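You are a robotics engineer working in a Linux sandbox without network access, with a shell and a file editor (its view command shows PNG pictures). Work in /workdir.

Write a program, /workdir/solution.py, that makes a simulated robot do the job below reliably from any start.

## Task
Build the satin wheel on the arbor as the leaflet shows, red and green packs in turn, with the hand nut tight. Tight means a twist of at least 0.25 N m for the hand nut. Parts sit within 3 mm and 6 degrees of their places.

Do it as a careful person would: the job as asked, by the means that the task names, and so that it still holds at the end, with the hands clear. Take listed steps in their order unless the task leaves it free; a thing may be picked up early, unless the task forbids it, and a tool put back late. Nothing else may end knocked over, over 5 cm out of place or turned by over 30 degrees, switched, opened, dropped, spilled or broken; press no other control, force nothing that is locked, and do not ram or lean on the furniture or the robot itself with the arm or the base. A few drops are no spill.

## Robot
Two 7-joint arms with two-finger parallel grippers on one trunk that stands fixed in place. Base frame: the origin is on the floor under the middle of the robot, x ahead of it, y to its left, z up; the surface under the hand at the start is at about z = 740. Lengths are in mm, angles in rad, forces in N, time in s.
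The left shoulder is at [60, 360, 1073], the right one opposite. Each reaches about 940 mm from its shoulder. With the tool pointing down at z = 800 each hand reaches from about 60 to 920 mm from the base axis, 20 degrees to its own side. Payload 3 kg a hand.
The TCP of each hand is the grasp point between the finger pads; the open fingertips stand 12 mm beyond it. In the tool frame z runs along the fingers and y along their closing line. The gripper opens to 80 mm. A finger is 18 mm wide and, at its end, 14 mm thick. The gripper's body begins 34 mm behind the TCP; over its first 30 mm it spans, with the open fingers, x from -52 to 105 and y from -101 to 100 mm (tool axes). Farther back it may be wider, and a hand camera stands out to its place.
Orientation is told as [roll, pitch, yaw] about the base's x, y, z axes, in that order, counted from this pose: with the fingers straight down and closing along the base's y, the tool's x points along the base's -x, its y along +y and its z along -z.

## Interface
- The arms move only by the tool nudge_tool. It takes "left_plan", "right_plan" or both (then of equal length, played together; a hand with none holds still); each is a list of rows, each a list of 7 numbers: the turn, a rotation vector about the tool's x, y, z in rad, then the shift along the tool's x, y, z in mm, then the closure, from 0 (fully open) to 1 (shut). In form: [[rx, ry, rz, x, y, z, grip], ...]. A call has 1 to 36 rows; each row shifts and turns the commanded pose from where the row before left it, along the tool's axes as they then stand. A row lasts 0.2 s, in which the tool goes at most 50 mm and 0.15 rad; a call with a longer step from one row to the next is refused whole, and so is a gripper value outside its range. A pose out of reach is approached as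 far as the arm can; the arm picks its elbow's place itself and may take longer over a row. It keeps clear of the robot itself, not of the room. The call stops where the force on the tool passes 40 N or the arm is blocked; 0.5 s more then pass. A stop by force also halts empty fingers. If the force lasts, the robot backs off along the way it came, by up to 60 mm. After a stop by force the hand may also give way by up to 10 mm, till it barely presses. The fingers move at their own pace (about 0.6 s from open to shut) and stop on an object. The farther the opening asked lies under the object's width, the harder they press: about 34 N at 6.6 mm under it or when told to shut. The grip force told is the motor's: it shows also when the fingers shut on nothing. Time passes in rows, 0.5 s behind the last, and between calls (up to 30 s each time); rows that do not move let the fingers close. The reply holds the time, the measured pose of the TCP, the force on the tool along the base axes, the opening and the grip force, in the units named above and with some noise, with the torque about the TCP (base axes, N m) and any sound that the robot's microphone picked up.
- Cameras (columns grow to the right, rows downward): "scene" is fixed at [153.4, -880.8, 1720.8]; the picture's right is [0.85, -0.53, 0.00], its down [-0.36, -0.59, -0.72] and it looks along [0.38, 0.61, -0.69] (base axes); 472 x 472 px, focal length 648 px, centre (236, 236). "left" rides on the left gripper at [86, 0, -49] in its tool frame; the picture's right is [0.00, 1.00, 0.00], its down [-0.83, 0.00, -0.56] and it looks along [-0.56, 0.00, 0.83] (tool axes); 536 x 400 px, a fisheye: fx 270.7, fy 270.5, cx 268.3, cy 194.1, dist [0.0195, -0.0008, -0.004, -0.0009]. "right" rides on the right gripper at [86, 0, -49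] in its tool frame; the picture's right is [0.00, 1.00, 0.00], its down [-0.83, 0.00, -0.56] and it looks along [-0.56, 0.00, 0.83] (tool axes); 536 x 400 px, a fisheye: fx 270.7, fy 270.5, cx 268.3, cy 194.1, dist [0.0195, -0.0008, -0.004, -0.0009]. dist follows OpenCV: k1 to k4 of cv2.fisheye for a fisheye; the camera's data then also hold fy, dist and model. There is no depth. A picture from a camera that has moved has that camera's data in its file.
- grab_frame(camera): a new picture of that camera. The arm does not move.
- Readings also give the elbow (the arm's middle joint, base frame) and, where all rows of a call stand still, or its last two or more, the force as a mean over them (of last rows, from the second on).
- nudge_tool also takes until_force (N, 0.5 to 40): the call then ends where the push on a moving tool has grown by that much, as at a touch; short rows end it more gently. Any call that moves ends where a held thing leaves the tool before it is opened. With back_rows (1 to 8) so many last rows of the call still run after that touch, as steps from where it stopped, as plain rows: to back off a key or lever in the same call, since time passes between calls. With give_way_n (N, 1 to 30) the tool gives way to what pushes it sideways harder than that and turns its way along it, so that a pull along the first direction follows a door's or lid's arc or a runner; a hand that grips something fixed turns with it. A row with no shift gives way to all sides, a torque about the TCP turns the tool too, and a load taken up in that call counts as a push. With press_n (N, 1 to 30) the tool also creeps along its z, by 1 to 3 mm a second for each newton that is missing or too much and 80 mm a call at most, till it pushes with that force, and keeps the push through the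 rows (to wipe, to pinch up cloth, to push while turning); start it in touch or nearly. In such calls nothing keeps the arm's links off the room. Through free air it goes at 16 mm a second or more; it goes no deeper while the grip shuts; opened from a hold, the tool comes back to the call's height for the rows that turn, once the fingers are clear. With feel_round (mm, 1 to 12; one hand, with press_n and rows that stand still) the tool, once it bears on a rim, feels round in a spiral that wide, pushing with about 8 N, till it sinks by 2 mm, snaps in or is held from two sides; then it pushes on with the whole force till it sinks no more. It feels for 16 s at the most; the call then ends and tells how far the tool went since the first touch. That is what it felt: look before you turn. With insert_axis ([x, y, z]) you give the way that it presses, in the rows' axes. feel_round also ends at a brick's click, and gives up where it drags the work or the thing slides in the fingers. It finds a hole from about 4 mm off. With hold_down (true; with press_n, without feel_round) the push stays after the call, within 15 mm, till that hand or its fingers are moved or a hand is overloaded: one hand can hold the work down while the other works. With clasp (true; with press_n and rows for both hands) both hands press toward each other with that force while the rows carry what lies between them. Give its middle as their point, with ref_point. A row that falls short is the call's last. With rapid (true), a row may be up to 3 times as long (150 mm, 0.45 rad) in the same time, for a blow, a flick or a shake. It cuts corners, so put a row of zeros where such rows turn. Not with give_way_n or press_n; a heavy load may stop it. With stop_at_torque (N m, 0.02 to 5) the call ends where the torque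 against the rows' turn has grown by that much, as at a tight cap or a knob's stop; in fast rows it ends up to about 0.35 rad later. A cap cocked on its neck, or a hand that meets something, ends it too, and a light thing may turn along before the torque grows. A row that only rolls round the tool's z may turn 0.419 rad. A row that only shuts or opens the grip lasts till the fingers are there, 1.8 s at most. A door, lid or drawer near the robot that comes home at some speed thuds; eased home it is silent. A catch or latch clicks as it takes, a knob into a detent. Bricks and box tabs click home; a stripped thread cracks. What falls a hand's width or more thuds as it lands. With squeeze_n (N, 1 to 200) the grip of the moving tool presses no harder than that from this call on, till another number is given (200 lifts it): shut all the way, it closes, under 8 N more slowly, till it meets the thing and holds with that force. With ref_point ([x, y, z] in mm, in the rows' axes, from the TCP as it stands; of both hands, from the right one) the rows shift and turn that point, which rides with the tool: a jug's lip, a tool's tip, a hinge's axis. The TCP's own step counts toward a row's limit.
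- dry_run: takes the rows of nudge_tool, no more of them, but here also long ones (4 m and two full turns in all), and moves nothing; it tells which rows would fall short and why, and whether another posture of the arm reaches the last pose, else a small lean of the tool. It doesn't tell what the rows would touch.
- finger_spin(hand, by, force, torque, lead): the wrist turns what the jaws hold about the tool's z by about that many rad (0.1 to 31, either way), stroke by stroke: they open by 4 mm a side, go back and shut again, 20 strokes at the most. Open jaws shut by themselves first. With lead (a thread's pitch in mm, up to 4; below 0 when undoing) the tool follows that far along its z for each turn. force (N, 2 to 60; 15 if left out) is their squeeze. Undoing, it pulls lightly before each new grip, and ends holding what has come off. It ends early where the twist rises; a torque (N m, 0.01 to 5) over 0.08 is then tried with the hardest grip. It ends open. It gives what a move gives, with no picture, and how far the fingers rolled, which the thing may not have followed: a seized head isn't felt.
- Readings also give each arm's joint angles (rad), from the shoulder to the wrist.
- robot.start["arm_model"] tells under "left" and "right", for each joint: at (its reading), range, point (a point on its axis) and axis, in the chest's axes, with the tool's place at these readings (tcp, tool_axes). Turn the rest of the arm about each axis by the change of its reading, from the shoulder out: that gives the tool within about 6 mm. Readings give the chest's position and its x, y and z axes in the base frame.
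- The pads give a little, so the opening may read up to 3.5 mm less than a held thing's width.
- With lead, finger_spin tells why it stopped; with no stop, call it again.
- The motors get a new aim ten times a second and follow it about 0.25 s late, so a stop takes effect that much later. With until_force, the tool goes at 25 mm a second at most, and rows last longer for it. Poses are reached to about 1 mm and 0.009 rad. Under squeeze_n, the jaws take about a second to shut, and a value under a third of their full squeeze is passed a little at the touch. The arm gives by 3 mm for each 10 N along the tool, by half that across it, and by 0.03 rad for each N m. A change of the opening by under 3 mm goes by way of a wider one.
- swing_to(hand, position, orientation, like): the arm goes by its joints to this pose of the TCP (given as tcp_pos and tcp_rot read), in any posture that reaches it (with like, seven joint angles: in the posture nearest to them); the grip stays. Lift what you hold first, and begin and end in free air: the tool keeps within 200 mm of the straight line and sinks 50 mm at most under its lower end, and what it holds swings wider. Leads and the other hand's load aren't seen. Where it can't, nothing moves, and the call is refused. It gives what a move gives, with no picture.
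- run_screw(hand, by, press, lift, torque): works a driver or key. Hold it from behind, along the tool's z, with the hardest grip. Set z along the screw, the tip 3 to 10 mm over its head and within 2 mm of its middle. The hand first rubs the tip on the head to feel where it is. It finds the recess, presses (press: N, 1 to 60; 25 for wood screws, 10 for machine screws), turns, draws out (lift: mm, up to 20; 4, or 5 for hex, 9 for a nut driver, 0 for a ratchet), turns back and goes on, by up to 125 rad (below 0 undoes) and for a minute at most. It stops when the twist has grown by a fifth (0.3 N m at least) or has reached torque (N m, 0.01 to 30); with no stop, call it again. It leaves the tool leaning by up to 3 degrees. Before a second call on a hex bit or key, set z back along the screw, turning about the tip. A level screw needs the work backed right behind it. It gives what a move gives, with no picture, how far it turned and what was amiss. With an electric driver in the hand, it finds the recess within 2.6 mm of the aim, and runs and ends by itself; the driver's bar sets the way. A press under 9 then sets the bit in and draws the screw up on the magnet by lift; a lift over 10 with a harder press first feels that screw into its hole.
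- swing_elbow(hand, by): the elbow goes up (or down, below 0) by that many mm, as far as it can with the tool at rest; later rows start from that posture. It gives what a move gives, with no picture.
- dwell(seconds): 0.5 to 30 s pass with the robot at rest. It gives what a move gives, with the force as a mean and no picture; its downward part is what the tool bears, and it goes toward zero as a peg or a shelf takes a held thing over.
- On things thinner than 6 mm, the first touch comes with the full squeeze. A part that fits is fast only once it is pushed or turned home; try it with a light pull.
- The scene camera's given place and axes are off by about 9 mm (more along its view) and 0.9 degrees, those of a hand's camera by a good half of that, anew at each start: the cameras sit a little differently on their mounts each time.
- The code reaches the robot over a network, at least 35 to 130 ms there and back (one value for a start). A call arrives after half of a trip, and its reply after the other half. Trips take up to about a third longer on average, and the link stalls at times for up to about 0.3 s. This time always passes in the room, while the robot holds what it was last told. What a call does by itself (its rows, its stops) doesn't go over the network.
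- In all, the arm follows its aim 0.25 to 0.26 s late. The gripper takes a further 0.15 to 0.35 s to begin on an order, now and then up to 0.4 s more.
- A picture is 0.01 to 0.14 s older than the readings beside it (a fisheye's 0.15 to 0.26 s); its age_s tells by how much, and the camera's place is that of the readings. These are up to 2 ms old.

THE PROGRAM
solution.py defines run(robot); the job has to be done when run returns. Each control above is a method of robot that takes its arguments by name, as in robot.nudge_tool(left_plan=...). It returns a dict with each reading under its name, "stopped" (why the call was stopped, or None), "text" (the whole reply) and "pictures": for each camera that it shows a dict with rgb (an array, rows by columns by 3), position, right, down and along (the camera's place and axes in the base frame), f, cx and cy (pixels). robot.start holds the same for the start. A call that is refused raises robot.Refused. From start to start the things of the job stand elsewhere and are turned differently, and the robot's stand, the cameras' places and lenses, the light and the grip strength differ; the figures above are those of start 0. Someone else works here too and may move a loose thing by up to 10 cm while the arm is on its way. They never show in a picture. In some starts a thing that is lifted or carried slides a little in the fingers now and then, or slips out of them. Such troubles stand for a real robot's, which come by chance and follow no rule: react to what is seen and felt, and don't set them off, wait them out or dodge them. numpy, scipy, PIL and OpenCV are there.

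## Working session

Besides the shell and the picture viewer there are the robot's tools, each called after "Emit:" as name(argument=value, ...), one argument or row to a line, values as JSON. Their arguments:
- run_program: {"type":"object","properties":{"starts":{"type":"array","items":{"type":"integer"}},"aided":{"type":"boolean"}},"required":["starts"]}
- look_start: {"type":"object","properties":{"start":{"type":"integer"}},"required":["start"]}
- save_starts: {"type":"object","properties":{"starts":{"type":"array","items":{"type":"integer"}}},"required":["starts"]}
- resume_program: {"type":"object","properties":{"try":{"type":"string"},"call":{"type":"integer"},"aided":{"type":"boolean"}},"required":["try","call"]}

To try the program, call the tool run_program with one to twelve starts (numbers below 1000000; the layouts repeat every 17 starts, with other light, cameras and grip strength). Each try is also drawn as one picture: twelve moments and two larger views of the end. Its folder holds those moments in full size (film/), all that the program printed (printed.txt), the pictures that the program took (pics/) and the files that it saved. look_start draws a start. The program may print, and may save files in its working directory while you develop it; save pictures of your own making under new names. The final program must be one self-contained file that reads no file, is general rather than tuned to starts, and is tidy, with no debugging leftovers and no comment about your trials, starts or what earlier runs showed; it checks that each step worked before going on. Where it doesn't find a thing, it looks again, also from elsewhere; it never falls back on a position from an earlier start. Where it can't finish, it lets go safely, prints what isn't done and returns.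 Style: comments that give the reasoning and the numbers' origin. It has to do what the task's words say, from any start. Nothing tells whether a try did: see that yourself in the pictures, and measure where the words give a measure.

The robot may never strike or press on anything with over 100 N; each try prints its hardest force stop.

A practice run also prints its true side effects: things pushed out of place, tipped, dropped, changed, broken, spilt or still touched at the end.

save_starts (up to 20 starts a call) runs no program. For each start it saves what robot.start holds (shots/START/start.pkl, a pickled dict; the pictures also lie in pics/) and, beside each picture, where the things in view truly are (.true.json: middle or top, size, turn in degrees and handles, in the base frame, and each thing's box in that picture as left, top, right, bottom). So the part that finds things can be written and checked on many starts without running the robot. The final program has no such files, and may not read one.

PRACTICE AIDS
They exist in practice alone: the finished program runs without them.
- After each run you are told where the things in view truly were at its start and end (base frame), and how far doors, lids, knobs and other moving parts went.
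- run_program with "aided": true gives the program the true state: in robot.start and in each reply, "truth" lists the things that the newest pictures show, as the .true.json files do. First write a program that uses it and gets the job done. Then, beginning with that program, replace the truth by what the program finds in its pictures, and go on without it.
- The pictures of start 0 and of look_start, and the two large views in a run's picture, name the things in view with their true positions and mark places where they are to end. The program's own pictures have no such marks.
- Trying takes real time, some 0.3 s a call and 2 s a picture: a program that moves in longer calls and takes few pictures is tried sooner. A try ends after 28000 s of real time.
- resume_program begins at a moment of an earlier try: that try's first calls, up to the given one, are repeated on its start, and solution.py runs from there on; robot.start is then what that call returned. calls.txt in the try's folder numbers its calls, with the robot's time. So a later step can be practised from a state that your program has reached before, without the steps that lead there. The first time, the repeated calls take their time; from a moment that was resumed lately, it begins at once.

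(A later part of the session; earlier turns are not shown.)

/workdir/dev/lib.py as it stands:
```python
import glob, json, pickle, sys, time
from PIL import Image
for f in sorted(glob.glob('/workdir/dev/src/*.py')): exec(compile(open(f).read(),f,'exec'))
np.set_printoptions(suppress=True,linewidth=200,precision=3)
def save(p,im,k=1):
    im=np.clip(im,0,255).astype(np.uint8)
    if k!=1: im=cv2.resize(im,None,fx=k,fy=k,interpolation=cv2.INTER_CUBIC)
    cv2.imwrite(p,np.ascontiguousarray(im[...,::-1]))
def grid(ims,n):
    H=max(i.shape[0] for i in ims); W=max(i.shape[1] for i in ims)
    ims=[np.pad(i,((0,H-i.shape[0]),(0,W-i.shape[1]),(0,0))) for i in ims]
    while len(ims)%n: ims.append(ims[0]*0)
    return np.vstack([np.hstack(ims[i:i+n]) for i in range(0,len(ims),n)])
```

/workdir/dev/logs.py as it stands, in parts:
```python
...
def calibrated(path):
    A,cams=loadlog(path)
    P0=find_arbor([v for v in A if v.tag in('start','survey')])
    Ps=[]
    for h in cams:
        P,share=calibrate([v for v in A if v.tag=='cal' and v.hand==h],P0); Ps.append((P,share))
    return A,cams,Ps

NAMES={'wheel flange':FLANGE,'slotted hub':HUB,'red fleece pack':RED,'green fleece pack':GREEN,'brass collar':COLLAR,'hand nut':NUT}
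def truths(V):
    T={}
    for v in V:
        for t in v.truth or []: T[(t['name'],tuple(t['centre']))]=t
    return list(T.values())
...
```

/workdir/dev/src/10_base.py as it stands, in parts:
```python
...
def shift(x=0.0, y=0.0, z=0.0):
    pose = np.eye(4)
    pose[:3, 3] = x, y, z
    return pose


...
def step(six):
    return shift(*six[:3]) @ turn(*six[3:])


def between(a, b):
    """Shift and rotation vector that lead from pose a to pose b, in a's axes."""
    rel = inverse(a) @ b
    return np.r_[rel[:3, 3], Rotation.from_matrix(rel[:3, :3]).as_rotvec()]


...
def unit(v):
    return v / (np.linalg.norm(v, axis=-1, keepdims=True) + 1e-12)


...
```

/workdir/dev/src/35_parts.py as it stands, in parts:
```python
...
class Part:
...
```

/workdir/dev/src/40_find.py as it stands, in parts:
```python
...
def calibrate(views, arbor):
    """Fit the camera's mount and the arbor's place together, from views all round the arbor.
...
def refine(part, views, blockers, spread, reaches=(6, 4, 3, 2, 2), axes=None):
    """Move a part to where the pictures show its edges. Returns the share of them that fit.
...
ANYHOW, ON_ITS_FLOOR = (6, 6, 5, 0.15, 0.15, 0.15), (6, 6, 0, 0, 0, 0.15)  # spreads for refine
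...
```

```bash
cd /workdir && cat > dev/t12.py <<'EOF'
exec(open('dev/logs.py').read())
for run in ('007_start0','007_start3'):
  for extra in (0,1):
    A,cams,Ps=calibrated('runs/'+run); V=[v for v in A if v.tag in('start','survey','cal')]; T=truths(V)
    if extra:
        for h,(P,_) in zip(cams,Ps):
            P,s=calibrate([v for v in V if v.hand==h and v.tag!='start' and np.linalg.norm(v.eye-P[:3,3])<420],P); print(P[:3,3],s)
    for h in cams: print(run,h,between(step([86,0,-49,0,0,0])@np.array([[0,-.8262,-.5633,0],[1,0,0,0],[0,-.5633,.8262,0],[0,0,0,1.]]),cams[h].mount)*[1,1,1,1e3,1e3,1e3])
    for v in V:
        o=[]
        for t in T:
            if t['name'] in('wheel flange','brass collar') and unit(v.eye-t['centre'])[2]>0.7:
                p=Part(NAMES[t['name']],shift(*t['centre'][:2],740)); s=refine(p,[v],[],ON_ITS_FLOOR)
                if s>0.7: o.append((p.middle-t['centre'])[:2].round(1).tolist())
        if v.tag!='cal': print('  ',v.tag,v.hand,o)
EOF
python3 dev/t12.py
```

```text
007_start0 left [-3.914  6.291  6.803 -3.555  7.079  2.448]
007_start0 right [-1.206  2.023  0.598 -4.743 -4.595 -0.471]
   start left [[-2.6, 0.9], [-0.5, 0.4]]
   start right [[-1.1, 0.7], [-0.5, -0.4]]
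   survey left [[-2.0, 1.3], [0.7, 0.1]]
   survey left [[-3.0, 0.1], [-1.2, -0.3]]
   survey left [[-0.5, 0.3], [1.2, -0.2]]
   survey left []
   survey right [[-0.8, -0.6]]
   survey right [[-1.0, 0.4]]
   survey right []
   survey right []
[669.96  -20.063 740.   ] 0.9443430656934306
[670.071 -20.005 740.   ] 0.9473684210526315
007_start0 left [-3.763  6.179  6.843 -3.998  5.786  6.69 ]
007_start0 right [-0.924  1.857  0.626 -5.718 -6.393  1.356]
   start left [[-1.7, 0.5], [-0.8, 0.3]]
   start right [[0.2, 0.3], [0.2, -0.3]]
   survey left [[-1.8, 0.5], [-0.3, 0.5]]
   survey left [[-1.8, 0.3], [-1.1, -0.0]]
   survey left [[-0.8, 0.4], [-0.0, 0.6]]
   survey left []
   survey right [[-0.5, -0.7]]
   survey right [[-0.2, 0.2]]
   survey right []
   survey right []
007_start3 left [-4.501 -0.961 -2.782  6.783  3.609  5.032]
007_start3 right [ 1.978  5.958  3.244  1.024  4.718 -0.928]
   start left [[-0.4, 0.4], [-1.1, 0.3]]
   start right [[-1.5, -0.4], [-1.9, 0.5]]
   survey left [[-0.7, -0.4], [-1.4, -0.3]]
   survey left [[-0.6, 0.0]]
   survey left []
   survey left []
   survey right [[-1.0, -0.5], [-1.5, 0.3]]
   survey right [[-1.5, -1.1], [0.4, 0.8]]
   survey right [[-1.5, 0.5]]
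   survey right []
[669.895 -70.062 740.   ] 0.9411223551057958
[670.081 -69.915 740.   ] 0.9322183098591549
007_start3 left [-4.788 -1.086 -2.72   5.985  5.254  3.112]
007_start3 right [2.322 5.988 3.418 1.032 2.256 3.242]
   start left [[0.2, 0.3], [-0.5, 0.4]]
   start right [[-0.2, -0.6], [-0.5, -0.1]]
   survey left [[-0.3, -0.3], [-1.0, 0.1]]
   survey left [[-0.3, -0.2]]
   survey left []
   survey left []
   survey right [[-0.1, -0.7], [-0.5, -0.4]]
   survey right [[-0.4, -0.6], [-0.3, 0.5]]
   survey right [[-0.7, 0.2]]
   survey right []
```

```bash
cd /workdir; ls; ls dev dev/src runs | head -100; wc -l dev/src/*.py; cat dev/build.sh
```

```text
__pycache__
dev
pics
runs
shots
solution.py
start0
viz
dev:
ba.py
build.sh
cal0.pkl
cam.py
lib.py
logs.py
mot.py
ortho.py
overview.py
src
t1.py
t10.py
t11.py
t12.py
t2.py
t3.py
t4.py
t5.py
t6.py
t7.py
t8.py
t9.py
tail_collect.py
tail_test.py

dev/src:
10_base.py
20_view.py
30_fit.py
35_parts.py
40_find.py
50_arm.py

runs:
002_start1
003_start0
004_start0
005_start0
006_start0
006_start1
006_start12
006_start15
006_start2
006_start4
006_start5
006_start8
007_start0
007_start3
008_start0
  150 dev/src/10_base.py
  119 dev/src/20_view.py
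   98 dev/src/30_fit.py
  138 dev/src/35_parts.py
  243 dev/src/40_find.py
  125 dev/src/50_arm.py
  873 total
#!/bin/bash
# usage: build.sh tail.py ...
cd /workdir; cat dev/src/*.py "$@" > solution.py; python3 -m py_compile solution.py
```

```bash
cd /workdir; cat dev/src/10_base.py dev/src/20_view.py
```

```text
import itertools
import math

import cv2
import numpy as np
from scipy import ndimage
from scipy.optimize import least_squares
from scipy.spatial.transform import Rotation

# ----------------------------------------------------------------------------
# Poses and solids (mm and rad; a pose is a 4 x 4 matrix)
# ----------------------------------------------------------------------------

UP = np.array([0.0, 0.0, 1.0])
DEG = math.pi / 180
FINGERS_DOWN = np.diag([-1.0, 1.0, -1.0, 1.0])  # the tool at roll = pitch = yaw = 0


def shift(x=0.0, y=0.0, z=0.0):
    pose = np.eye(4)
    pose[:3, 3] = x, y, z
    return pose


def turn(x=0.0, y=0.0, z=0.0):
    """The pose of a rotation vector."""
    pose = np.eye(4)
    pose[:3, :3] = cv2.Rodrigues(np.array([x, y, z], float))[0]
    return pose


def step(six):
    return shift(*six[:3]) @ turn(*six[3:])


def between(a, b):
    """Shift and rotation vector that lead from pose a to pose b, in a's axes."""
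    rel = inverse(a) @ b
    return np.r_[rel[:3, 3], Rotation.from_matrix(rel[:3, :3]).as_rotvec()]


def inverse(pose):
    out = np.eye(4)
    out[:3, :3] = pose[:3, :3].T
    out[:3, 3] = -pose[:3, :3].T @ pose[:3, 3]
    return out


def apply(pose, points):
    return np.asarray(points, float) @ pose[:3, :3].T + pose[:3, 3]


def unit(v):
    return v / (np.linalg.norm(v, axis=-1, keepdims=True) + 1e-12)


def wrap(angle, period=2 * math.pi):
    return (angle + period / 2) % period - period / 2


def heading(pose):
    return math.atan2(pose[1, 0], pose[0, 0])


def lean(pose):
    """Angle between the pose's z axis and the vertical, whichever end is up."""
    return math.acos(min(1.0, abs(pose[2, 2])))


def apart(a, b):
    return float(np.linalg.norm(a[:3, 3] - b[:3, 3]))


def circle(radius, z, count=48):
    a = np.arange(count) * 2 * math.pi / count
    return np.c_[radius * np.cos(a), radius * np.sin(a), np.full(count, float(z))]


def lattice(xs, ys, z):
    return np.stack(np.meshgrid(xs, ys, [z], indexing="ij"), axis=-1)[:, :, 0]


class Solid:
    """A box, or a cylinder about its z axis."""

    def __init__(self, pose, half, rounded=False):
        self.pose, self.half, self.rounded = pose, np.array(half, float), rounded
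        self.middle, self.extent = pose[:3, 3], np.abs(pose[:3, :3]) @ self.half

    @staticmethod
    def box(xs, ys, zs):
        span = np.sort([xs, ys, zs], axis=1)
        return Solid(shift(*span.mean(axis=1)), (span[:, 1] - span[:, 0]) / 2)

    @staticmethod
    def cylinder(radius, low, high):
        return Solid(shift(z=(low + high) / 2), (radius, radius, (high - low) / 2), True)

    def at(self, pose):
        return Solid(pose @ self.pose, self.half, self.rounded)

    def distance(self, points):
        """Signed distance of points from the surface."""
        q = np.abs((points - self.pose[:3, 3]) @ self.pose[:3, :3])
        if self.rounded:
            q = np.stack([np.hypot(q[..., 0], q[..., 1]), q[..., 2]], axis=-1) - self.half[1:]
        else:
            q = q - self.half
        return np.linalg.norm(np.maximum(q, 0), axis=-1) + np.minimum(q.max(axis=-1), 0)

    def corners(self):
        if self.rounded:
            own = np.vstack([circle(self.half[0], s * self.half[2]) for s in (-1, 1)])
        else:
            own = np.array(list(itertools.product((-1, 1), repeat=3))) * self.half
        return apply(self.pose, own)

    def skin(self, spacing):
        """Points all over the surface."""
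        grid = np.stack(np.meshgrid(*[np.linspace(-1, 1, math.ceil(2 * h / spacing) + 1)
                                      for h in self.half]), axis=-1).reshape(-1, 3)
        grid = grid[np.abs(grid).max(axis=1) > 0.999]
        if self.rounded:
            grid[:, :2] = unit(grid[:, :2]) * np.abs(grid[:, :2]).max(axis=1, keepdims=True)
        return apply(self.pose, grid * self.half)

    def hides(self, eye, points):
        """Whether the solid lies between the eye and each point."""
        back = inverse(self.pose)
        start, way = apply(back, eye), (points - eye) @ self.pose[:3, :3] + 1e-9
        ends = np.stack([(-self.half - start) / way, (self.half - start) / way])
        first, last = ends.min(axis=0).max(axis=-1), ends.max(axis=0).min(axis=-1)
        if self.rounded:
            a, b = (way[:, :2] ** 2).sum(axis=1), way[:, :2] @ start[:2]
            root = np.sqrt(np.maximum(b * b - a * (start[:2] @ start[:2] - self.half[0] ** 2), 0))
            first, last = np.maximum(first, (-b - root) / a), np.minimum(last, (-b + root) / a)
        return (first < last) & (first < 1) & (last > 0)


def hidden(eye, points, solids):
    """Whether any of the solids lies between the eye and each point."""
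    out = np.zeros(len(points), bool)
    if len(points):
        low, high = np.minimum(points.min(axis=0), eye), np.maximum(points.max(axis=0), eye)
        for solid in solids:
            if (solid.middle + solid.extent > low).all() and (solid.middle - solid.extent < high).all():
                out |= solid.hides(eye, points)
    return out


# ----------------------------------------------------------------------------
# The hand
# ----------------------------------------------------------------------------

TABLE_Z = 740.0  # from the task
FULL_OPENING = 80.0
TIP = 12.0       # the fingertips stand this far beyond the TCP


def finger_solids(opening):
    """Pad, slanted middle and root of both fingers in the tool frame (read off side views)."""
    return [Solid.box((-x, x), (side * (opening / 2 + inner), side * (opening / 2 + outer)), zs)
            for side in (-1, 1)
            for x, inner, outer, zs in ((9, 0, 14, (-7, TIP)), (10, 8, 20, (-14, -7)),
                                        (10.5, 12, 26, (-34, -14)))]


# The rest of the hand: palm, housing, the block on its back, the camera, the camera's
# rod and the wrist. The outer bounds are the task's, the steps are read off side views.
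BODY = [Solid.box((-21, 21), (-101, 100), (-60, -34)), Solid.box((-32, 32), (-103, 103), (-108, -60)),
        Solid.box((-52, -20), (-20, 20), (-85, -46)), Solid.box((74, 110), (-18, 18), (-86, -47)),
        Solid.box((30, 76), (-8, 8), (-100, -68)), Solid.cylinder(48, -260, -108)]


# ----------------------------------------------------------------------------
# Pictures
# ----------------------------------------------------------------------------

def ramp(value, low, high):
    return np.clip((value - low) / (high - low), 0, 1)


def sample(image, pixels):
    """Bilinear values of an image at an array of (column, row) pairs."""
    flat = pixels.reshape(-1, 2).astype(np.float32)
    count = len(flat)
    flat = np.vstack([flat, np.zeros((256 - count % 256, 2), np.float32)]).reshape(-1, 256, 2)
    out = cv2.remap(image, flat, None, cv2.INTER_LINEAR, borderValue=0)
    return out.reshape((-1,) + image.shape[2:])[:count].reshape(pixels.shape[:-1] + image.shape[2:])


class Camera:
    """A hand's fisheye: its lens, its place on the tool, and how it sees the table's colour."""

    def __init__(self, picture, tool):
        axes = np.array([picture["right"], picture["down"], picture["along"]], float).T
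        told = shift(*picture["position"])
        told[:3, :3] = Rotation.from_matrix(axes).as_matrix()
        self.mount = inverse(tool) @ told  # off by several mm until it is calibrated
        self.focal = np.array([picture["f"], picture["fy"]])
        self.centre = np.array([picture["cx"], picture["cy"]])
        self.lens = np.r_[np.asarray(picture["dist"], float)[::-1], 1.0]
        # The table fills most of the work area, so the median there is its colour.
        view = View(picture, self, tool, FULL_OPENING)
        pixels = view.project(lattice(np.arange(400, 860, 10), np.arange(-500, 500, 10), TABLE_Z))
        self.table_colour = np.median(sample(view.rgb, pixels[view.usable(pixels)]), axis=0)


class View:
    """One picture, with the pose of the tool that carried the camera."""

    def __init__(self, picture, camera, tool, opening):
        self.rgb = np.asarray(picture["rgb"], np.float32)
        self.camera, self.tool, self.opening = camera, tool, opening
        self.maps = {}

    @property
    def pose(self):
        return self.tool @ self.camera.mount

    @property
    def eye(self):
        return self.pose[:3, 3]

    def project(self, points, pose=None):
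        pose = self.pose if pose is None else pose
        q = (points - pose[:3, 3]) @ pose[:3, :3]
        off = np.hypot(q[..., 0], q[..., 1]) + 1e-9
        angle = np.minimum(np.arctan2(off, q[..., 2]), 1.5)
        bent = angle * np.polyval(self.camera.lens, angle * angle)
        return self.camera.centre + self.camera.focal * q[..., :2] * (bent / off)[..., None]

    def usable(self, pixels):
        """Whether pixels show the room rather than the lens's rim, the palm or a finger."""
        if "free" not in self.maps:
            rows, columns = self.rgb.shape[:2]
            free = np.zeros((rows, columns), np.uint8)
            cv2.circle(free, tuple(int(c) for c in self.camera.centre), int(1.04 * self.camera.focal[0]), 1, -1)
            free[:2] = free[-2:] = free[:, :2] = free[:, -2:] = 0
            palm = [Solid.box((-21, 21), (y, y + 25), (-60, -34)) for y in range(-100, 100, 25)]
            for solid in finger_solids(self.opening) + palm:
                outline = self.project(apply(self.tool, solid.skin(12)))
                cv2.fillConvexPoly(free, cv2.convexHull(outline.round().astype(np.int32)), 0)
            self.maps["free"] = cv2.erode(free, np.ones((5, 5), np.uint8)).astype(np.float32)
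        return sample(self.maps["free"], pixels) > 0.99

    def likeness(self, colour):
        """How much each pixel looks like a material, from 0 to 1.

        Hues are log ratios against the table's colour, which takes out the lamp, the
        camera's cast and the shadows. The limits lie midway between the materials' values.
        """
        if colour not in self.maps:
            level = np.log((cv2.GaussianBlur(self.rgb, (0, 0), 0.7) + 4) / (self.camera.table_colour + 4))
            red, blue, light = level[..., 0] - level[..., 1], level[..., 2] - level[..., 1], level[..., 1]
            grey = ramp(blue - red, 0.06, 0.2) * ramp(red, -0.36, -0.26) * ramp(-blue, -0.5, -0.4)
            self.maps[colour] = {
                "red": lambda: ramp(red, 0.3, 0.7) * ramp(blue, -0.35, -0.15),
                "green": lambda: ramp(-red, 0.3, 0.6) * ramp(-blue, -0.2, 0.0),
                "brass": lambda: ramp(-blue, 0.4, 0.8),
                "wood": lambda: ramp(-blue, 0.1, 0.25) * ramp(red, 0.05, 0.2),
                "grey": lambda: grey,
                "paper": lambda: ramp(blue - red, 0.03, 0.1),
                "black": lambda: np.maximum(grey * ramp(-light, 0.1, 0.4),
                                            ramp(-light, 0.9, 1.4) * ramp(-abs(red), -0.35, -0.2)),
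            }[colour]().astype(np.float32)
        return self.maps[colour]
```

```bash
cd /workdir; cat dev/src/30_fit.py dev/src/35_parts.py
```

```text
# ----------------------------------------------------------------------------
# Fitting known shapes to the edges in pictures
# ----------------------------------------------------------------------------

class Edge:
    """Points on a shape's edge, each with the edge's direction and the way into the material.

    With a colour, the edge is where that material ends; without, any step in the picture.
    """

    def __init__(self, points, along, inward, colour=None):
        self.points, self.along, self.inward, self.colour = points, along, inward, colour

    def only(self, keep):
        return Edge(self.points[keep], self.along[keep], self.inward[keep], self.colour)


def along_corners(corners, spacing):
    """Evenly spread points, and their directions, on a closed polygon."""
    sides = np.roll(corners, -1, axis=0) - corners
    ends = np.cumsum(np.linalg.norm(sides, axis=1))
    at = np.arange(spacing / 2, ends[-1], spacing)
    side = np.searchsorted(ends, at)
    along = unit(sides[side])
    return corners[side] + sides[side] - along * (ends[side] - at)[:, None], along


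def silhouette(corners, eye, colour, spacing):
    """The outline of the corners' convex hull, seen from the eye."""
    middle = corners.mean(axis=0)
    ahead = unit(middle - eye)
    across = unit(np.cross(ahead, [0.31, 0.95, 0.03]))
    q = (corners - eye) @ np.c_[across, np.cross(ahead, across), ahead]
    hull = cv2.convexHull((q[:, :2] / np.maximum(q[:, 2:], 1)).astype(np.float32), returnPoints=False)
    points, along = along_corners(corners[hull.ravel()], spacing)
    return Edge(points, along, unit(middle - points), colour)


def rim(corners, colour, spacing, hole=False):
    """The border of a level face, given anticlockwise; for a hole the material lies outside."""
    points, along = along_corners(corners, spacing)
    return Edge(points, along, np.cross(UP, along) * (-1 if hole else 1), colour)


def in_picture(view, pose, edge, blockers):
    """The edge's unhidden points, their pixels and their outward normals in the picture."""
    world = apply(pose, edge.points)
    edge = edge.only(view.usable(view.project(world)) & ~hidden(view.eye, world, blockers))
    pixels, ahead, inside = (view.project(apply(pose, edge.points + 0.3 * way))
                             for way in (0, edge.along, edge.inward))
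    normals = unit((ahead - pixels)[:, ::-1] * [1, -1])
    normals *= -np.sign(((inside - pixels) * normals).sum(axis=1))[:, None]
    return edge, pixels, normals


class Sighting:
    """Where one picture really shows an edge: for each point, a line in the picture."""

    def __init__(self, view, pose, edge, blockers, reach):
        edge, pixels, normals = in_picture(view, pose, edge, blockers)
        offsets = np.arange(-reach - 2, reach + 2.1, 0.5)
        scan = pixels[:, None] + offsets[:, None] * normals[:, None]
        slope = np.linalg.norm(ndimage.gaussian_filter1d(sample(view.rgb, scan), 1.3, axis=1, order=1), axis=2)
        merit = np.sqrt(slope)
        if edge.colour:
            # The material has to end here, 2 px to either side telling.
            like = sample(view.likeness(edge.colour), scan)
            merit = merit * np.maximum(np.roll(like, 4, axis=1) - np.roll(like, -4, axis=1) - 0.25, 0)
        peak = (slope >= np.roll(slope, 1, axis=1)) & (slope > np.roll(slope, -1, axis=1)) & (slope > 0.8)
        merit *= peak * view.usable(scan) * (np.abs(offsets) <= reach) * np.exp(-0.5 * (offsets / reach) ** 2)
        rows = np.flatnonzero(merit.max(axis=1) > 0)
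        best = merit[rows].argmax(axis=1)
        before, top, after = (slope[rows, best + k] for k in (-1, 0, 1))
        self.offsets = offsets[best] + 0.25 * (after - before) / (2 * top - before - after)
        self.view, self.colour, self.sought = view, edge.colour, len(pixels)
        self.points, self.normals = edge.points[rows], normals[rows]
        self.lines = (pixels[rows] * self.normals).sum(axis=1) + self.offsets

    def misses(self, pose, camera=None):
        return (self.view.project(apply(pose, self.points), camera) * self.normals).sum(axis=1) - self.lines


def solve(misses, spread, scale, start=None):
    """The numbers that bring the misses (px) to zero, each kept within about its spread.

    One Gauss-Newton step with Cauchy weights: misses well over the scale count as outliers.
    """
    start = np.zeros(len(spread)) if start is None else start
    now, x = misses(start), start / spread
    slopes = np.stack([misses(start + 1e-3 * nudge) - now for nudge in np.diag(spread)], axis=1) * 1e3
    at_zero = now - slopes @ x
    for _ in range(8):
        # Neighbouring points share their errors, so each one counts for a fraction only.
        weights = 0.5 / (scale ** 2 + (at_zero + slopes @ x) ** 2)
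        x = np.linalg.solve(slopes.T @ (slopes * weights[:, None]) + np.eye(len(x)), -slopes.T @ (weights * at_zero))
    return x * spread


# ----------------------------------------------------------------------------
# The things of the job. Sizes were measured in close views; z = 0 is the underside.
# ----------------------------------------------------------------------------

SHOULDER_Z, SHAFT_Z, STUD_Z = 45.0, 115.0, 135.0
ARBOR = [Solid.box((-60, 60), (-60, 60), (0, 14)), Solid.cylinder(26, 0, 20), Solid.cylinder(20, 0, SHOULDER_Z),
         Solid.cylinder(10, 0, SHAFT_Z), Solid.cylinder(6, 0, STUD_Z)]
RACK_FLOOR, RACK = 8.0, Solid.box((-92, 92), (-40, 40), (0, 17))
# The leaflet, from the middle of its foot line: a card 420 x 300 that leans back by 28 degrees.
LEAFLET_LEAN = turn(y=28 * DEG)
LEAFLET = [Solid.box((0, 6), (-210, 210), (0, 301)).at(LEAFLET_LEAN), Solid.box((110, 195), (-210, 210), (0, 200))]


def yaws(count, period=2 * math.pi):
    return [turn(z=period * k / count) for k in range(count)]


class Ring:
    """A round part with a bore. period is the turn after which it looks the same (0: any turn)."""

    period = 0.0

    def __init__(self, name, colour, radius, height, bore, grip_z):
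        self.name, self.colour, self.height, self.bore, self.grip_z = name, colour, height, bore, grip_z
        self.width, self.solids = 2 * radius, [Solid.cylinder(radius, 0, height)]
        self.outline = self.solids[0].corners()  # of the part that has the colour

    def rests(self):
        """The ways it can lie, as poses over a spot on the table."""
        return [np.eye(4), shift(z=RACK_FLOOR)]

    def edges(self, eye):
        top = self.outline[self.outline[:, 2] == self.height]
        front = rim(top, None, 2.5)
        lower = rim(circle(self.bore, 0), None, 1.5, hole=True)
        through = lower.points + (eye - lower.points) * self.height / eye[2]
        return [silhouette(self.outline, eye, self.colour, 2),
                rim(circle(self.bore, self.height), None, 1.5, hole=True),
                front.only(((eye - front.points) * front.inward).sum(axis=1) < -20),
                lower.only(np.hypot(through[:, 0], through[:, 1]) < self.bore - 1)]


class Nut(Ring):
    """Six lobes, 48 mm over the tips and 42 over the flats, on a boss 10 mm high."""

    period = 60 * DEG

    def __init__(self):
        super().__init__("hand nut", "black", 24, 26, 6.5, 22)
        a = np.arange(72) * 5 * DEG
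        lobes = (22.3 + 1.7 * np.cos(6 * a))[:, None] * np.c_[np.cos(a), np.sin(a)]
        self.width, self.outline = 42, np.vstack([np.c_[lobes, np.full(72, z)] for z in (10, self.height)])

    def rests(self):
        return [rest @ yaw for rest in super().rests() for yaw in yaws(4, self.period)]


class Hub(Ring):
    """Its polished side mirrors the table, so only its top has a colour of its own."""

    period = 45 * DEG
    CHAMBER = 20.8  # from the axis to the middle of a slot's wide part

    def __init__(self):
        super().__init__("hub", "grey", 29, 40, 10.4, 37)
        self.outline = circle(29, self.height)
        slot = [(28.9, -2.3), (24.3, -2.3), (24.3, -4.5), (17.3, -4.5)]
        slot = np.c_[slot + [(x, -y) for x, y in slot[::-1]], np.full(8, self.height)]
        land = circle(29, self.height)[1:6]
        self.top = np.vstack([apply(yaw, np.vstack([slot, land])) for yaw in yaws(8)])

    def edges(self, eye):
        side = silhouette(self.solids[0].corners(), eye, None, 2.5)
        return [rim(self.top, None, 1.5), side.only(side.points[:, 2] < self.height - 1)]


class Pack:
    """Fleece sheets in a clamp with a T-shaped foot; x runs from the foot to the fleece's end."""

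    period, height, width = 2 * math.pi, 39.0, 16.0
    FLEECE = Solid.box((-10.3, 29.7), (-7.8, 7.8), (0, 39))
    CLAMP = Solid.box((-17, -10.3), (-5.9, 5.9), (0, 39))
    HEAD = Solid.box((-30, -24), (-4, 4), (0, 39))
    solids = [FLEECE, CLAMP, HEAD]

    def __init__(self, colour):
        self.name, self.colour = colour + " pack", colour
        # The sheets' edges are rounded, by about 1 mm.
        self.outline = np.vstack([Solid(self.FLEECE.pose, half).corners()
                                  for half in self.FLEECE.half - 0.9 * (1 - np.eye(3))])

    def rests(self):
        """Upright on the table or a rack, with one end up on a rack, or on its side.

        The fleece is a square slab, so these leave open at which of its edges the foot is.
        """
        ways = [shift(z=z) @ turn(*attitude) @ inverse(self.FLEECE.pose) for z, attitude in (
            (19.5, (0, 0, 0)), (19.5 + RACK_FLOOR, (0, 0, 0)), (27, (0, 0.3, 0)), (27, (0, -0.3, 0)),
            (8, (90 * DEG, 0, 0)))]
        return [yaw @ way for way in ways for yaw in yaws(12, math.pi)]

    def edges(self, eye):
        seam = np.array([(-10.4, -5.9, 0), (-10.4, 5.9, 0), (-10.4, 5.9, 39), (-10.4, -5.9, 39)])
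        points, along = along_corners(seam, 1.5)
        inward = np.where(np.abs(along[:, 1:2]) > 0.5, [1, 0, 0], unit(points * [0, 1, 0]))
        edges = [silhouette(self.outline, eye, self.colour, 2), Edge(points, along, inward, self.colour)]
        for k, solids in enumerate((self.solids[1:], self.solids)):
            for solid in solids:
                edges[k] = edges[k].only(~Solid(solid.pose, solid.half - 0.3).hides(eye, edges[k].points))
        return edges


FLANGE = Ring("flange", "black", 29, 10, 10.4, 13.5)
COLLAR = Ring("brass collar", "brass", 16, 12, 10.6, 13.5)
HUB, NUT, RED, GREEN = Hub(), Nut(), Pack("red"), Pack("green")


class Part:
    def __init__(self, kind, pose):
        self.kind, self.pose = kind, pose

    @property
    def middle(self):
        return apply(self.pose, UP * self.kind.height / 2)

    @property
    def solids(self):
        return placed(self.kind.solids, self.pose)

    @property
    def lowest(self):
        return min(solid.corners()[:, 2].min() for solid in self.solids)


def placed(solids, pose):
    return [solid.at(pose) for solid in solids]
```

```bash
cd /workdir; cat dev/src/40_find.py
```

```text
# ----------------------------------------------------------------------------
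# Finding things on the table
# ----------------------------------------------------------------------------

CELL = 3.0
PLAN_X, PLAN_Y = np.arange(300, 1020, CELL), np.arange(-700, 700, CELL)


def plan(views, colour, z):
    """A map of the level z: how much the pictures agree that the material is there."""
    spots = lattice(PLAN_X, PLAN_Y, z)
    total, weight = np.zeros(spots.shape[:2]), np.full(spots.shape[:2], 1e-6)
    for view in views:
        steep = unit(view.eye - spots)[..., 2]
        near = steep > 0.5  # flatter sights could meet the other hand
        pixels = view.project(spots[near])
        share = view.usable(pixels) * steep[near] ** 3
        total[near] += share * sample(view.likeness(colour), pixels)
        weight[near] += share
    return (total / weight).astype(np.float32)


def peaks(chart, blur, least):
    """Places in a plan where the material is densest, the best first."""
    smooth = cv2.GaussianBlur(chart, (0, 0), blur / CELL)
    i, j = np.nonzero((smooth == ndimage.maximum_filter(smooth, 7)) & (smooth > least))
    return [np.array([PLAN_X[i[k]], PLAN_Y[j[k]], TABLE_Z]) for k in np.argsort(-smooth[i, j])]


def best_place(chart, inside, around, angles):
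    """Score and pose at which a plan is fullest under one box and emptiest in a larger one round it."""
    axis = np.arange(-240, 241, CELL)
    found = []
    for angle in angles:
        spots = apply(turn(z=-angle), lattice(axis, axis, 1))
        core = inside.distance(spots) < 0
        band = (around.distance(spots) < 0) & ~core
        match = cv2.filter2D(chart, -1, core / core.sum() - band / band.sum())
        i, j = np.unravel_index(match.argmax(), match.shape)
        found.append((match[i, j], shift(PLAN_X[i], PLAN_Y[j], TABLE_Z) @ turn(z=angle)))
    return max(found, key=lambda item: item[0])


def find_arbor(views):
    score, pose = best_place(plan(views, "grey", TABLE_Z + 10), ARBOR[0], Solid.box((-80, 80), (-80, 80), (0, 2)),
                             np.arange(-45, 45, 7.5) * DEG)
    return pose if score > 0.5 else None


def find_leaflet(views):
    """It faces the robot, and its foot line parts paper from table."""
    score, pose = best_place(plan(views, "paper", TABLE_Z), Solid.box((0, 21), (-210, 210), (0, 2)),
                             Solid.box((-21, 21), (-235, 235), (0, 2)), np.arange(-20, 21, 2) * DEG)
    return pose if score > 0.4 else None


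def find_racks(views):
    chart, racks = plan(views, "wood", TABLE_Z + RACK_FLOOR), []
    while True:
        score, pose = best_place(chart, RACK, Solid.box((-104, 104), (-52, 52), (0, 2)), np.arange(0, 180, 3) * DEG)
        if score < 0.55:
            return racks
        racks.append(pose)
        chart[RACK.at(pose).distance(lattice(PLAN_X, PLAN_Y, TABLE_Z + 1)) < 10] = 0


def arbor_edges(eye):
    """The arbor's sharp edges as the eye sees them; the plate's come first.

    Only the plate's far edges are used: at the near ones its side blurs into its shadow.
    """
    plate = rim(apply(turn(z=45 * DEG), circle(59 * math.sqrt(2), 10.5, 4)), "grey", 4)
    plate = plate.only(((eye - plate.points) * plate.inward).sum(axis=1) > 0)
    shoulder = rim(circle(20.1, SHOULDER_Z - 0.4), None, 2)
    shaft = silhouette(Solid.cylinder(10, SHOULDER_Z, SHAFT_Z - 2).corners(), eye, None, 3)
    return [plate.only(~Solid.cylinder(23, 0, STUD_Z).hides(eye, plate.points)),
            shoulder.only(~Solid.cylinder(10.2, SHOULDER_Z + 0.5, STUD_Z).hides(eye, shoulder.points)),
            shaft.only(np.abs(shaft.along[:, 2]) > 0.9), rim(circle(4.95, STUD_Z), None, 1.5)]


def calibrate(views, arbor):
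    """Fit the camera's mount and the arbor's place together, from views all round the arbor.

    Returns the arbor's pose and the share of its edges that the pictures then confirm.
    """
    camera = views[0].camera
    for reach in (24, 16, 12, 8, 5, 3, 2, 2):
        # While the error is large, only the plate's edges cannot be mistaken for others.
        sightings = [Sighting(view, arbor, edge, [], reach) for view in views
                     for edge in arbor_edges(apply(inverse(arbor), view.eye))[:1 if reach > 6 else None]]

        def moved(x):
            return arbor @ shift(x[6], x[7]) @ turn(z=x[8])

        x = solve(lambda x: np.concatenate([s.misses(moved(x), s.view.pose @ step(x[:6])) for s in sightings]),
                     np.array([5, 5, 8, 0.02, 0.02, 0.02, 8, 8, 0.05]), 0.2 * reach)
        camera.mount, arbor = camera.mount @ step(x[:6]), moved(x)
    return arbor, sum((np.abs(s.misses(arbor)) < 1).sum() for s in sightings) / sum(s.sought for s in sightings)


def refine(part, views, blockers, spread, reaches=(6, 4, 3, 2, 2), axes=None):
    """Move a part to where the pictures show its edges. Returns the share of them that fit.

    spread: how far it may be off in shift and turn, along the given axes (else the base's).
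    """
    frame = shift(*part.middle)
    frame[:3, :3] = np.eye(3) if axes is None else axes[:3, :3]
    own, total = inverse(frame) @ part.pose, np.zeros(6)
    for reach in reaches:
        sightings = []
        for view in views:
            edges = part.kind.edges(apply(inverse(part.pose), view.eye))
            coloured = [edge for edge in edges if edge.colour]
            # Far from the fit, an edge of no particular colour is easily taken for another.
            sightings += [Sighting(view, part.pose, edge, blockers, reach)
                          for edge in (coloured if coloured and reach > 3 else edges)]
        total = solve(lambda x: np.concatenate([s.misses(frame @ step(x) @ own) for s in sightings]),
                      np.array(spread) + 1e-4, max(0.5, 0.25 * reach), total)
        part.pose = frame @ step(total) @ own
    judged = [s for s in sightings if s.colour] or sightings
    return sum((np.abs(s.misses(part.pose)) < 1.2).sum() for s in judged) / max(20, sum(s.sought for s in judged))


class Patch:
    """The table round a spot as one picture shows it: above 0 where it has the colour, below where not."""

    STEP, SIZE, SLIDE = 1.5, 40, 12  # mm a cell; cells from the middle of a template, and beyond it

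    def __init__(self, view, spot, colour, blockers):
        self.eye, self.spot = view.eye, spot
        axis = np.arange(-self.SIZE - self.SLIDE, self.SIZE + self.SLIDE + 1) * self.STEP
        spots = spot + lattice(axis, axis, 0)
        pixels = view.project(spots)
        # A fixture spoils a ray also from behind, by lending it its colour.
        ground = self.eye + (spots.reshape(-1, 3) - self.eye) * (self.eye[2] - TABLE_Z) / (self.eye[2] - spot[2])
        self.free = (view.usable(pixels) & ~hidden(self.eye, ground, blockers).reshape(pixels.shape[:2]))
        self.evidence = ((2 * sample(view.likeness(colour), pixels) - 1) * self.free).astype(np.float32)

    def template(self, *outlines):
        """The first outline's silhouette, without those of the others."""
        image = np.zeros((2 * self.SIZE + 1,) * 2, np.float32)
        for k, corners in enumerate(outlines):
            flat = self.eye + (corners - self.eye) * (self.spot[2] - self.eye[2]) / (corners[:, 2:] - self.eye[2])
            cells = ((flat - self.spot)[:, 1::-1] / self.STEP + self.SIZE) * 16
            cv2.fillConvexPoly(image, cv2.convexHull(cells.round().astype(np.int32)), int(k == 0), shift=4)
        return image


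def best_views(views, spot, count=4):
    """The nearest of the views that look down steeply on the spot."""
    good = [view for view in views if unit(view.eye - spot)[2] > 0.65 and view.usable(view.project(spot))]
    return sorted(good, key=lambda view: np.linalg.norm(view.eye - spot) / unit(view.eye - spot)[2])[:count]


def match(kinds, views, spot, blockers):
    """The part, of one of the kinds, whose silhouettes explain most of the colour near a spot."""
    patches = [Patch(view, spot + UP * kinds[0].outline[:, 2].mean(), kinds[0].colour, blockers) for view in views]
    best, part = 0.0, None
    for kind in kinds:
        for rest in kind.rests():
            pose = shift(*spot) @ rest
            outlines = [kind.outline] + ([circle(kind.bore, kind.height, 12)] if isinstance(kind, Ring) else [])
            outlines = [apply(pose, corners) for corners in outlines]
            response = sum(cv2.matchTemplate(p.evidence, p.template(*outlines), cv2.TM_CCORR) for p in patches)
            if response.max() > best:
                cell = np.array(np.unravel_index(response.argmax(), response.shape))
                best, part = response.max(), Part(kind, shift(*(cell - Patch.SLIDE) * Patch.STEP) @ pose)
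    return part


def turn_hub(hub, views, blockers):
    """Set the hub's turn: its slots are darker than the lands between them."""
    ring = apply(hub.pose, circle(Hub.CHAMBER, HUB.height, 96))
    wave, total = np.exp(2j * math.pi * 8 * np.arange(96) / 96), 0
    for view in views:
        pixels = view.project(ring)
        seen = view.usable(pixels) & ~hidden(view.eye, ring, blockers)
        if seen.any():
            level = np.log(sample(view.rgb, pixels[seen]).sum(axis=1) + 10)
            total += (level.mean() - level) @ wave[seen]
    hub.pose = hub.pose @ turn(z=np.angle(total) / 8)


def bare_foot(pack, views):
    """How much the top of a pack's clamp looks like metal."""
    faces = pack.pose[2, :3]
    half = np.where(np.abs(faces) == np.abs(faces).max(), 0, Pack.CLAMP.half - 1.5)
    top = Pack.CLAMP.middle + np.sign(faces) * (half == 0) * Pack.CLAMP.half
    points = apply(pack.pose, Solid(shift(*top), half).skin(3))
    return np.mean([sample(view.likeness("grey"), view.project(points)).mean() for view in views])


def turn_pack(pack, views):
    """Put the foot at that edge of the fleece where metal shows, and the pack's z up if it stands."""
    ways = [Part(pack.kind, pack.pose @ Pack.FLEECE.pose @ turn(y=k * math.pi / 2) @ inverse(Pack.FLEECE.pose))
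            for k in range(4)]
    pack.pose = max(ways, key=lambda way: bare_foot(way, views) - (way.lowest < TABLE_Z - 8)).pose
    if pack.pose[2, 2] < 0:
        pack.pose = pack.pose @ shift(z=Pack.height) @ turn(x=math.pi)


ANYHOW, ON_ITS_FLOOR = (6, 6, 5, 0.15, 0.15, 0.15), (6, 6, 0, 0, 0, 0.15)  # spreads for refine


def identify(kinds, views, spot, blockers):
    """The part at a spot and how well it fits, or None."""
    views = best_views(views, spot + 20 * UP)
    part = match(kinds, views, spot, blockers) if views else None
    if part is None:
        return None
    if part.kind is HUB:
        turn_hub(part, views, blockers)
    if isinstance(part.kind, Pack):
        refine(part, views, blockers, ANYHOW, (6, 4, 3))
        turn_pack(part, views)
    share = refine(part, views, blockers, ANYHOW)
    if lean(part.pose) < 5 * DEG:
        # Level, it stands on the table or a rack; knowing that sharpens the rest.
        floor = min((TABLE_Z, TABLE_Z + RACK_FLOOR), key=lambda z: abs(z - part.pose[2, 3]))
        if abs(floor - part.pose[2, 3]) < 4:
            part.pose = shift(*part.middle[:2], floor) @ turn(z=heading(part.pose))
            share = refine(part, views, blockers, ON_ITS_FLOOR, (3, 2, 2))
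    return share, part


def find_parts(views, fixtures):
    """All loose parts that the views show."""
    parts = []
    for kinds, blur, least in (((RED,), 5, 0.3), ((GREEN,), 5, 0.3), ((COLLAR,), 8, 0.25),
                               ((FLANGE, NUT), 13, 0.35), ((HUB,), 13, 0.35)):
        for spot in peaks(plan(views, kinds[0].colour, TABLE_Z + kinds[0].outline[:, 2].mean()), blur, least):
            solids = [solid for part in parts for solid in part.solids]
            if abs(spot[1]) < 600 and all(solid.distance(spot + 20 * UP) > 3 for solid in solids + fixtures):
                found = identify(kinds, views, spot, fixtures)
                DEBUG.append((spot, found))
                if found and found[0] > 0.5 and all(solid.distance(found[1].middle) > 0 for solid in solids):
                    parts.append(found[1])
    return parts


DEBUG = []
```

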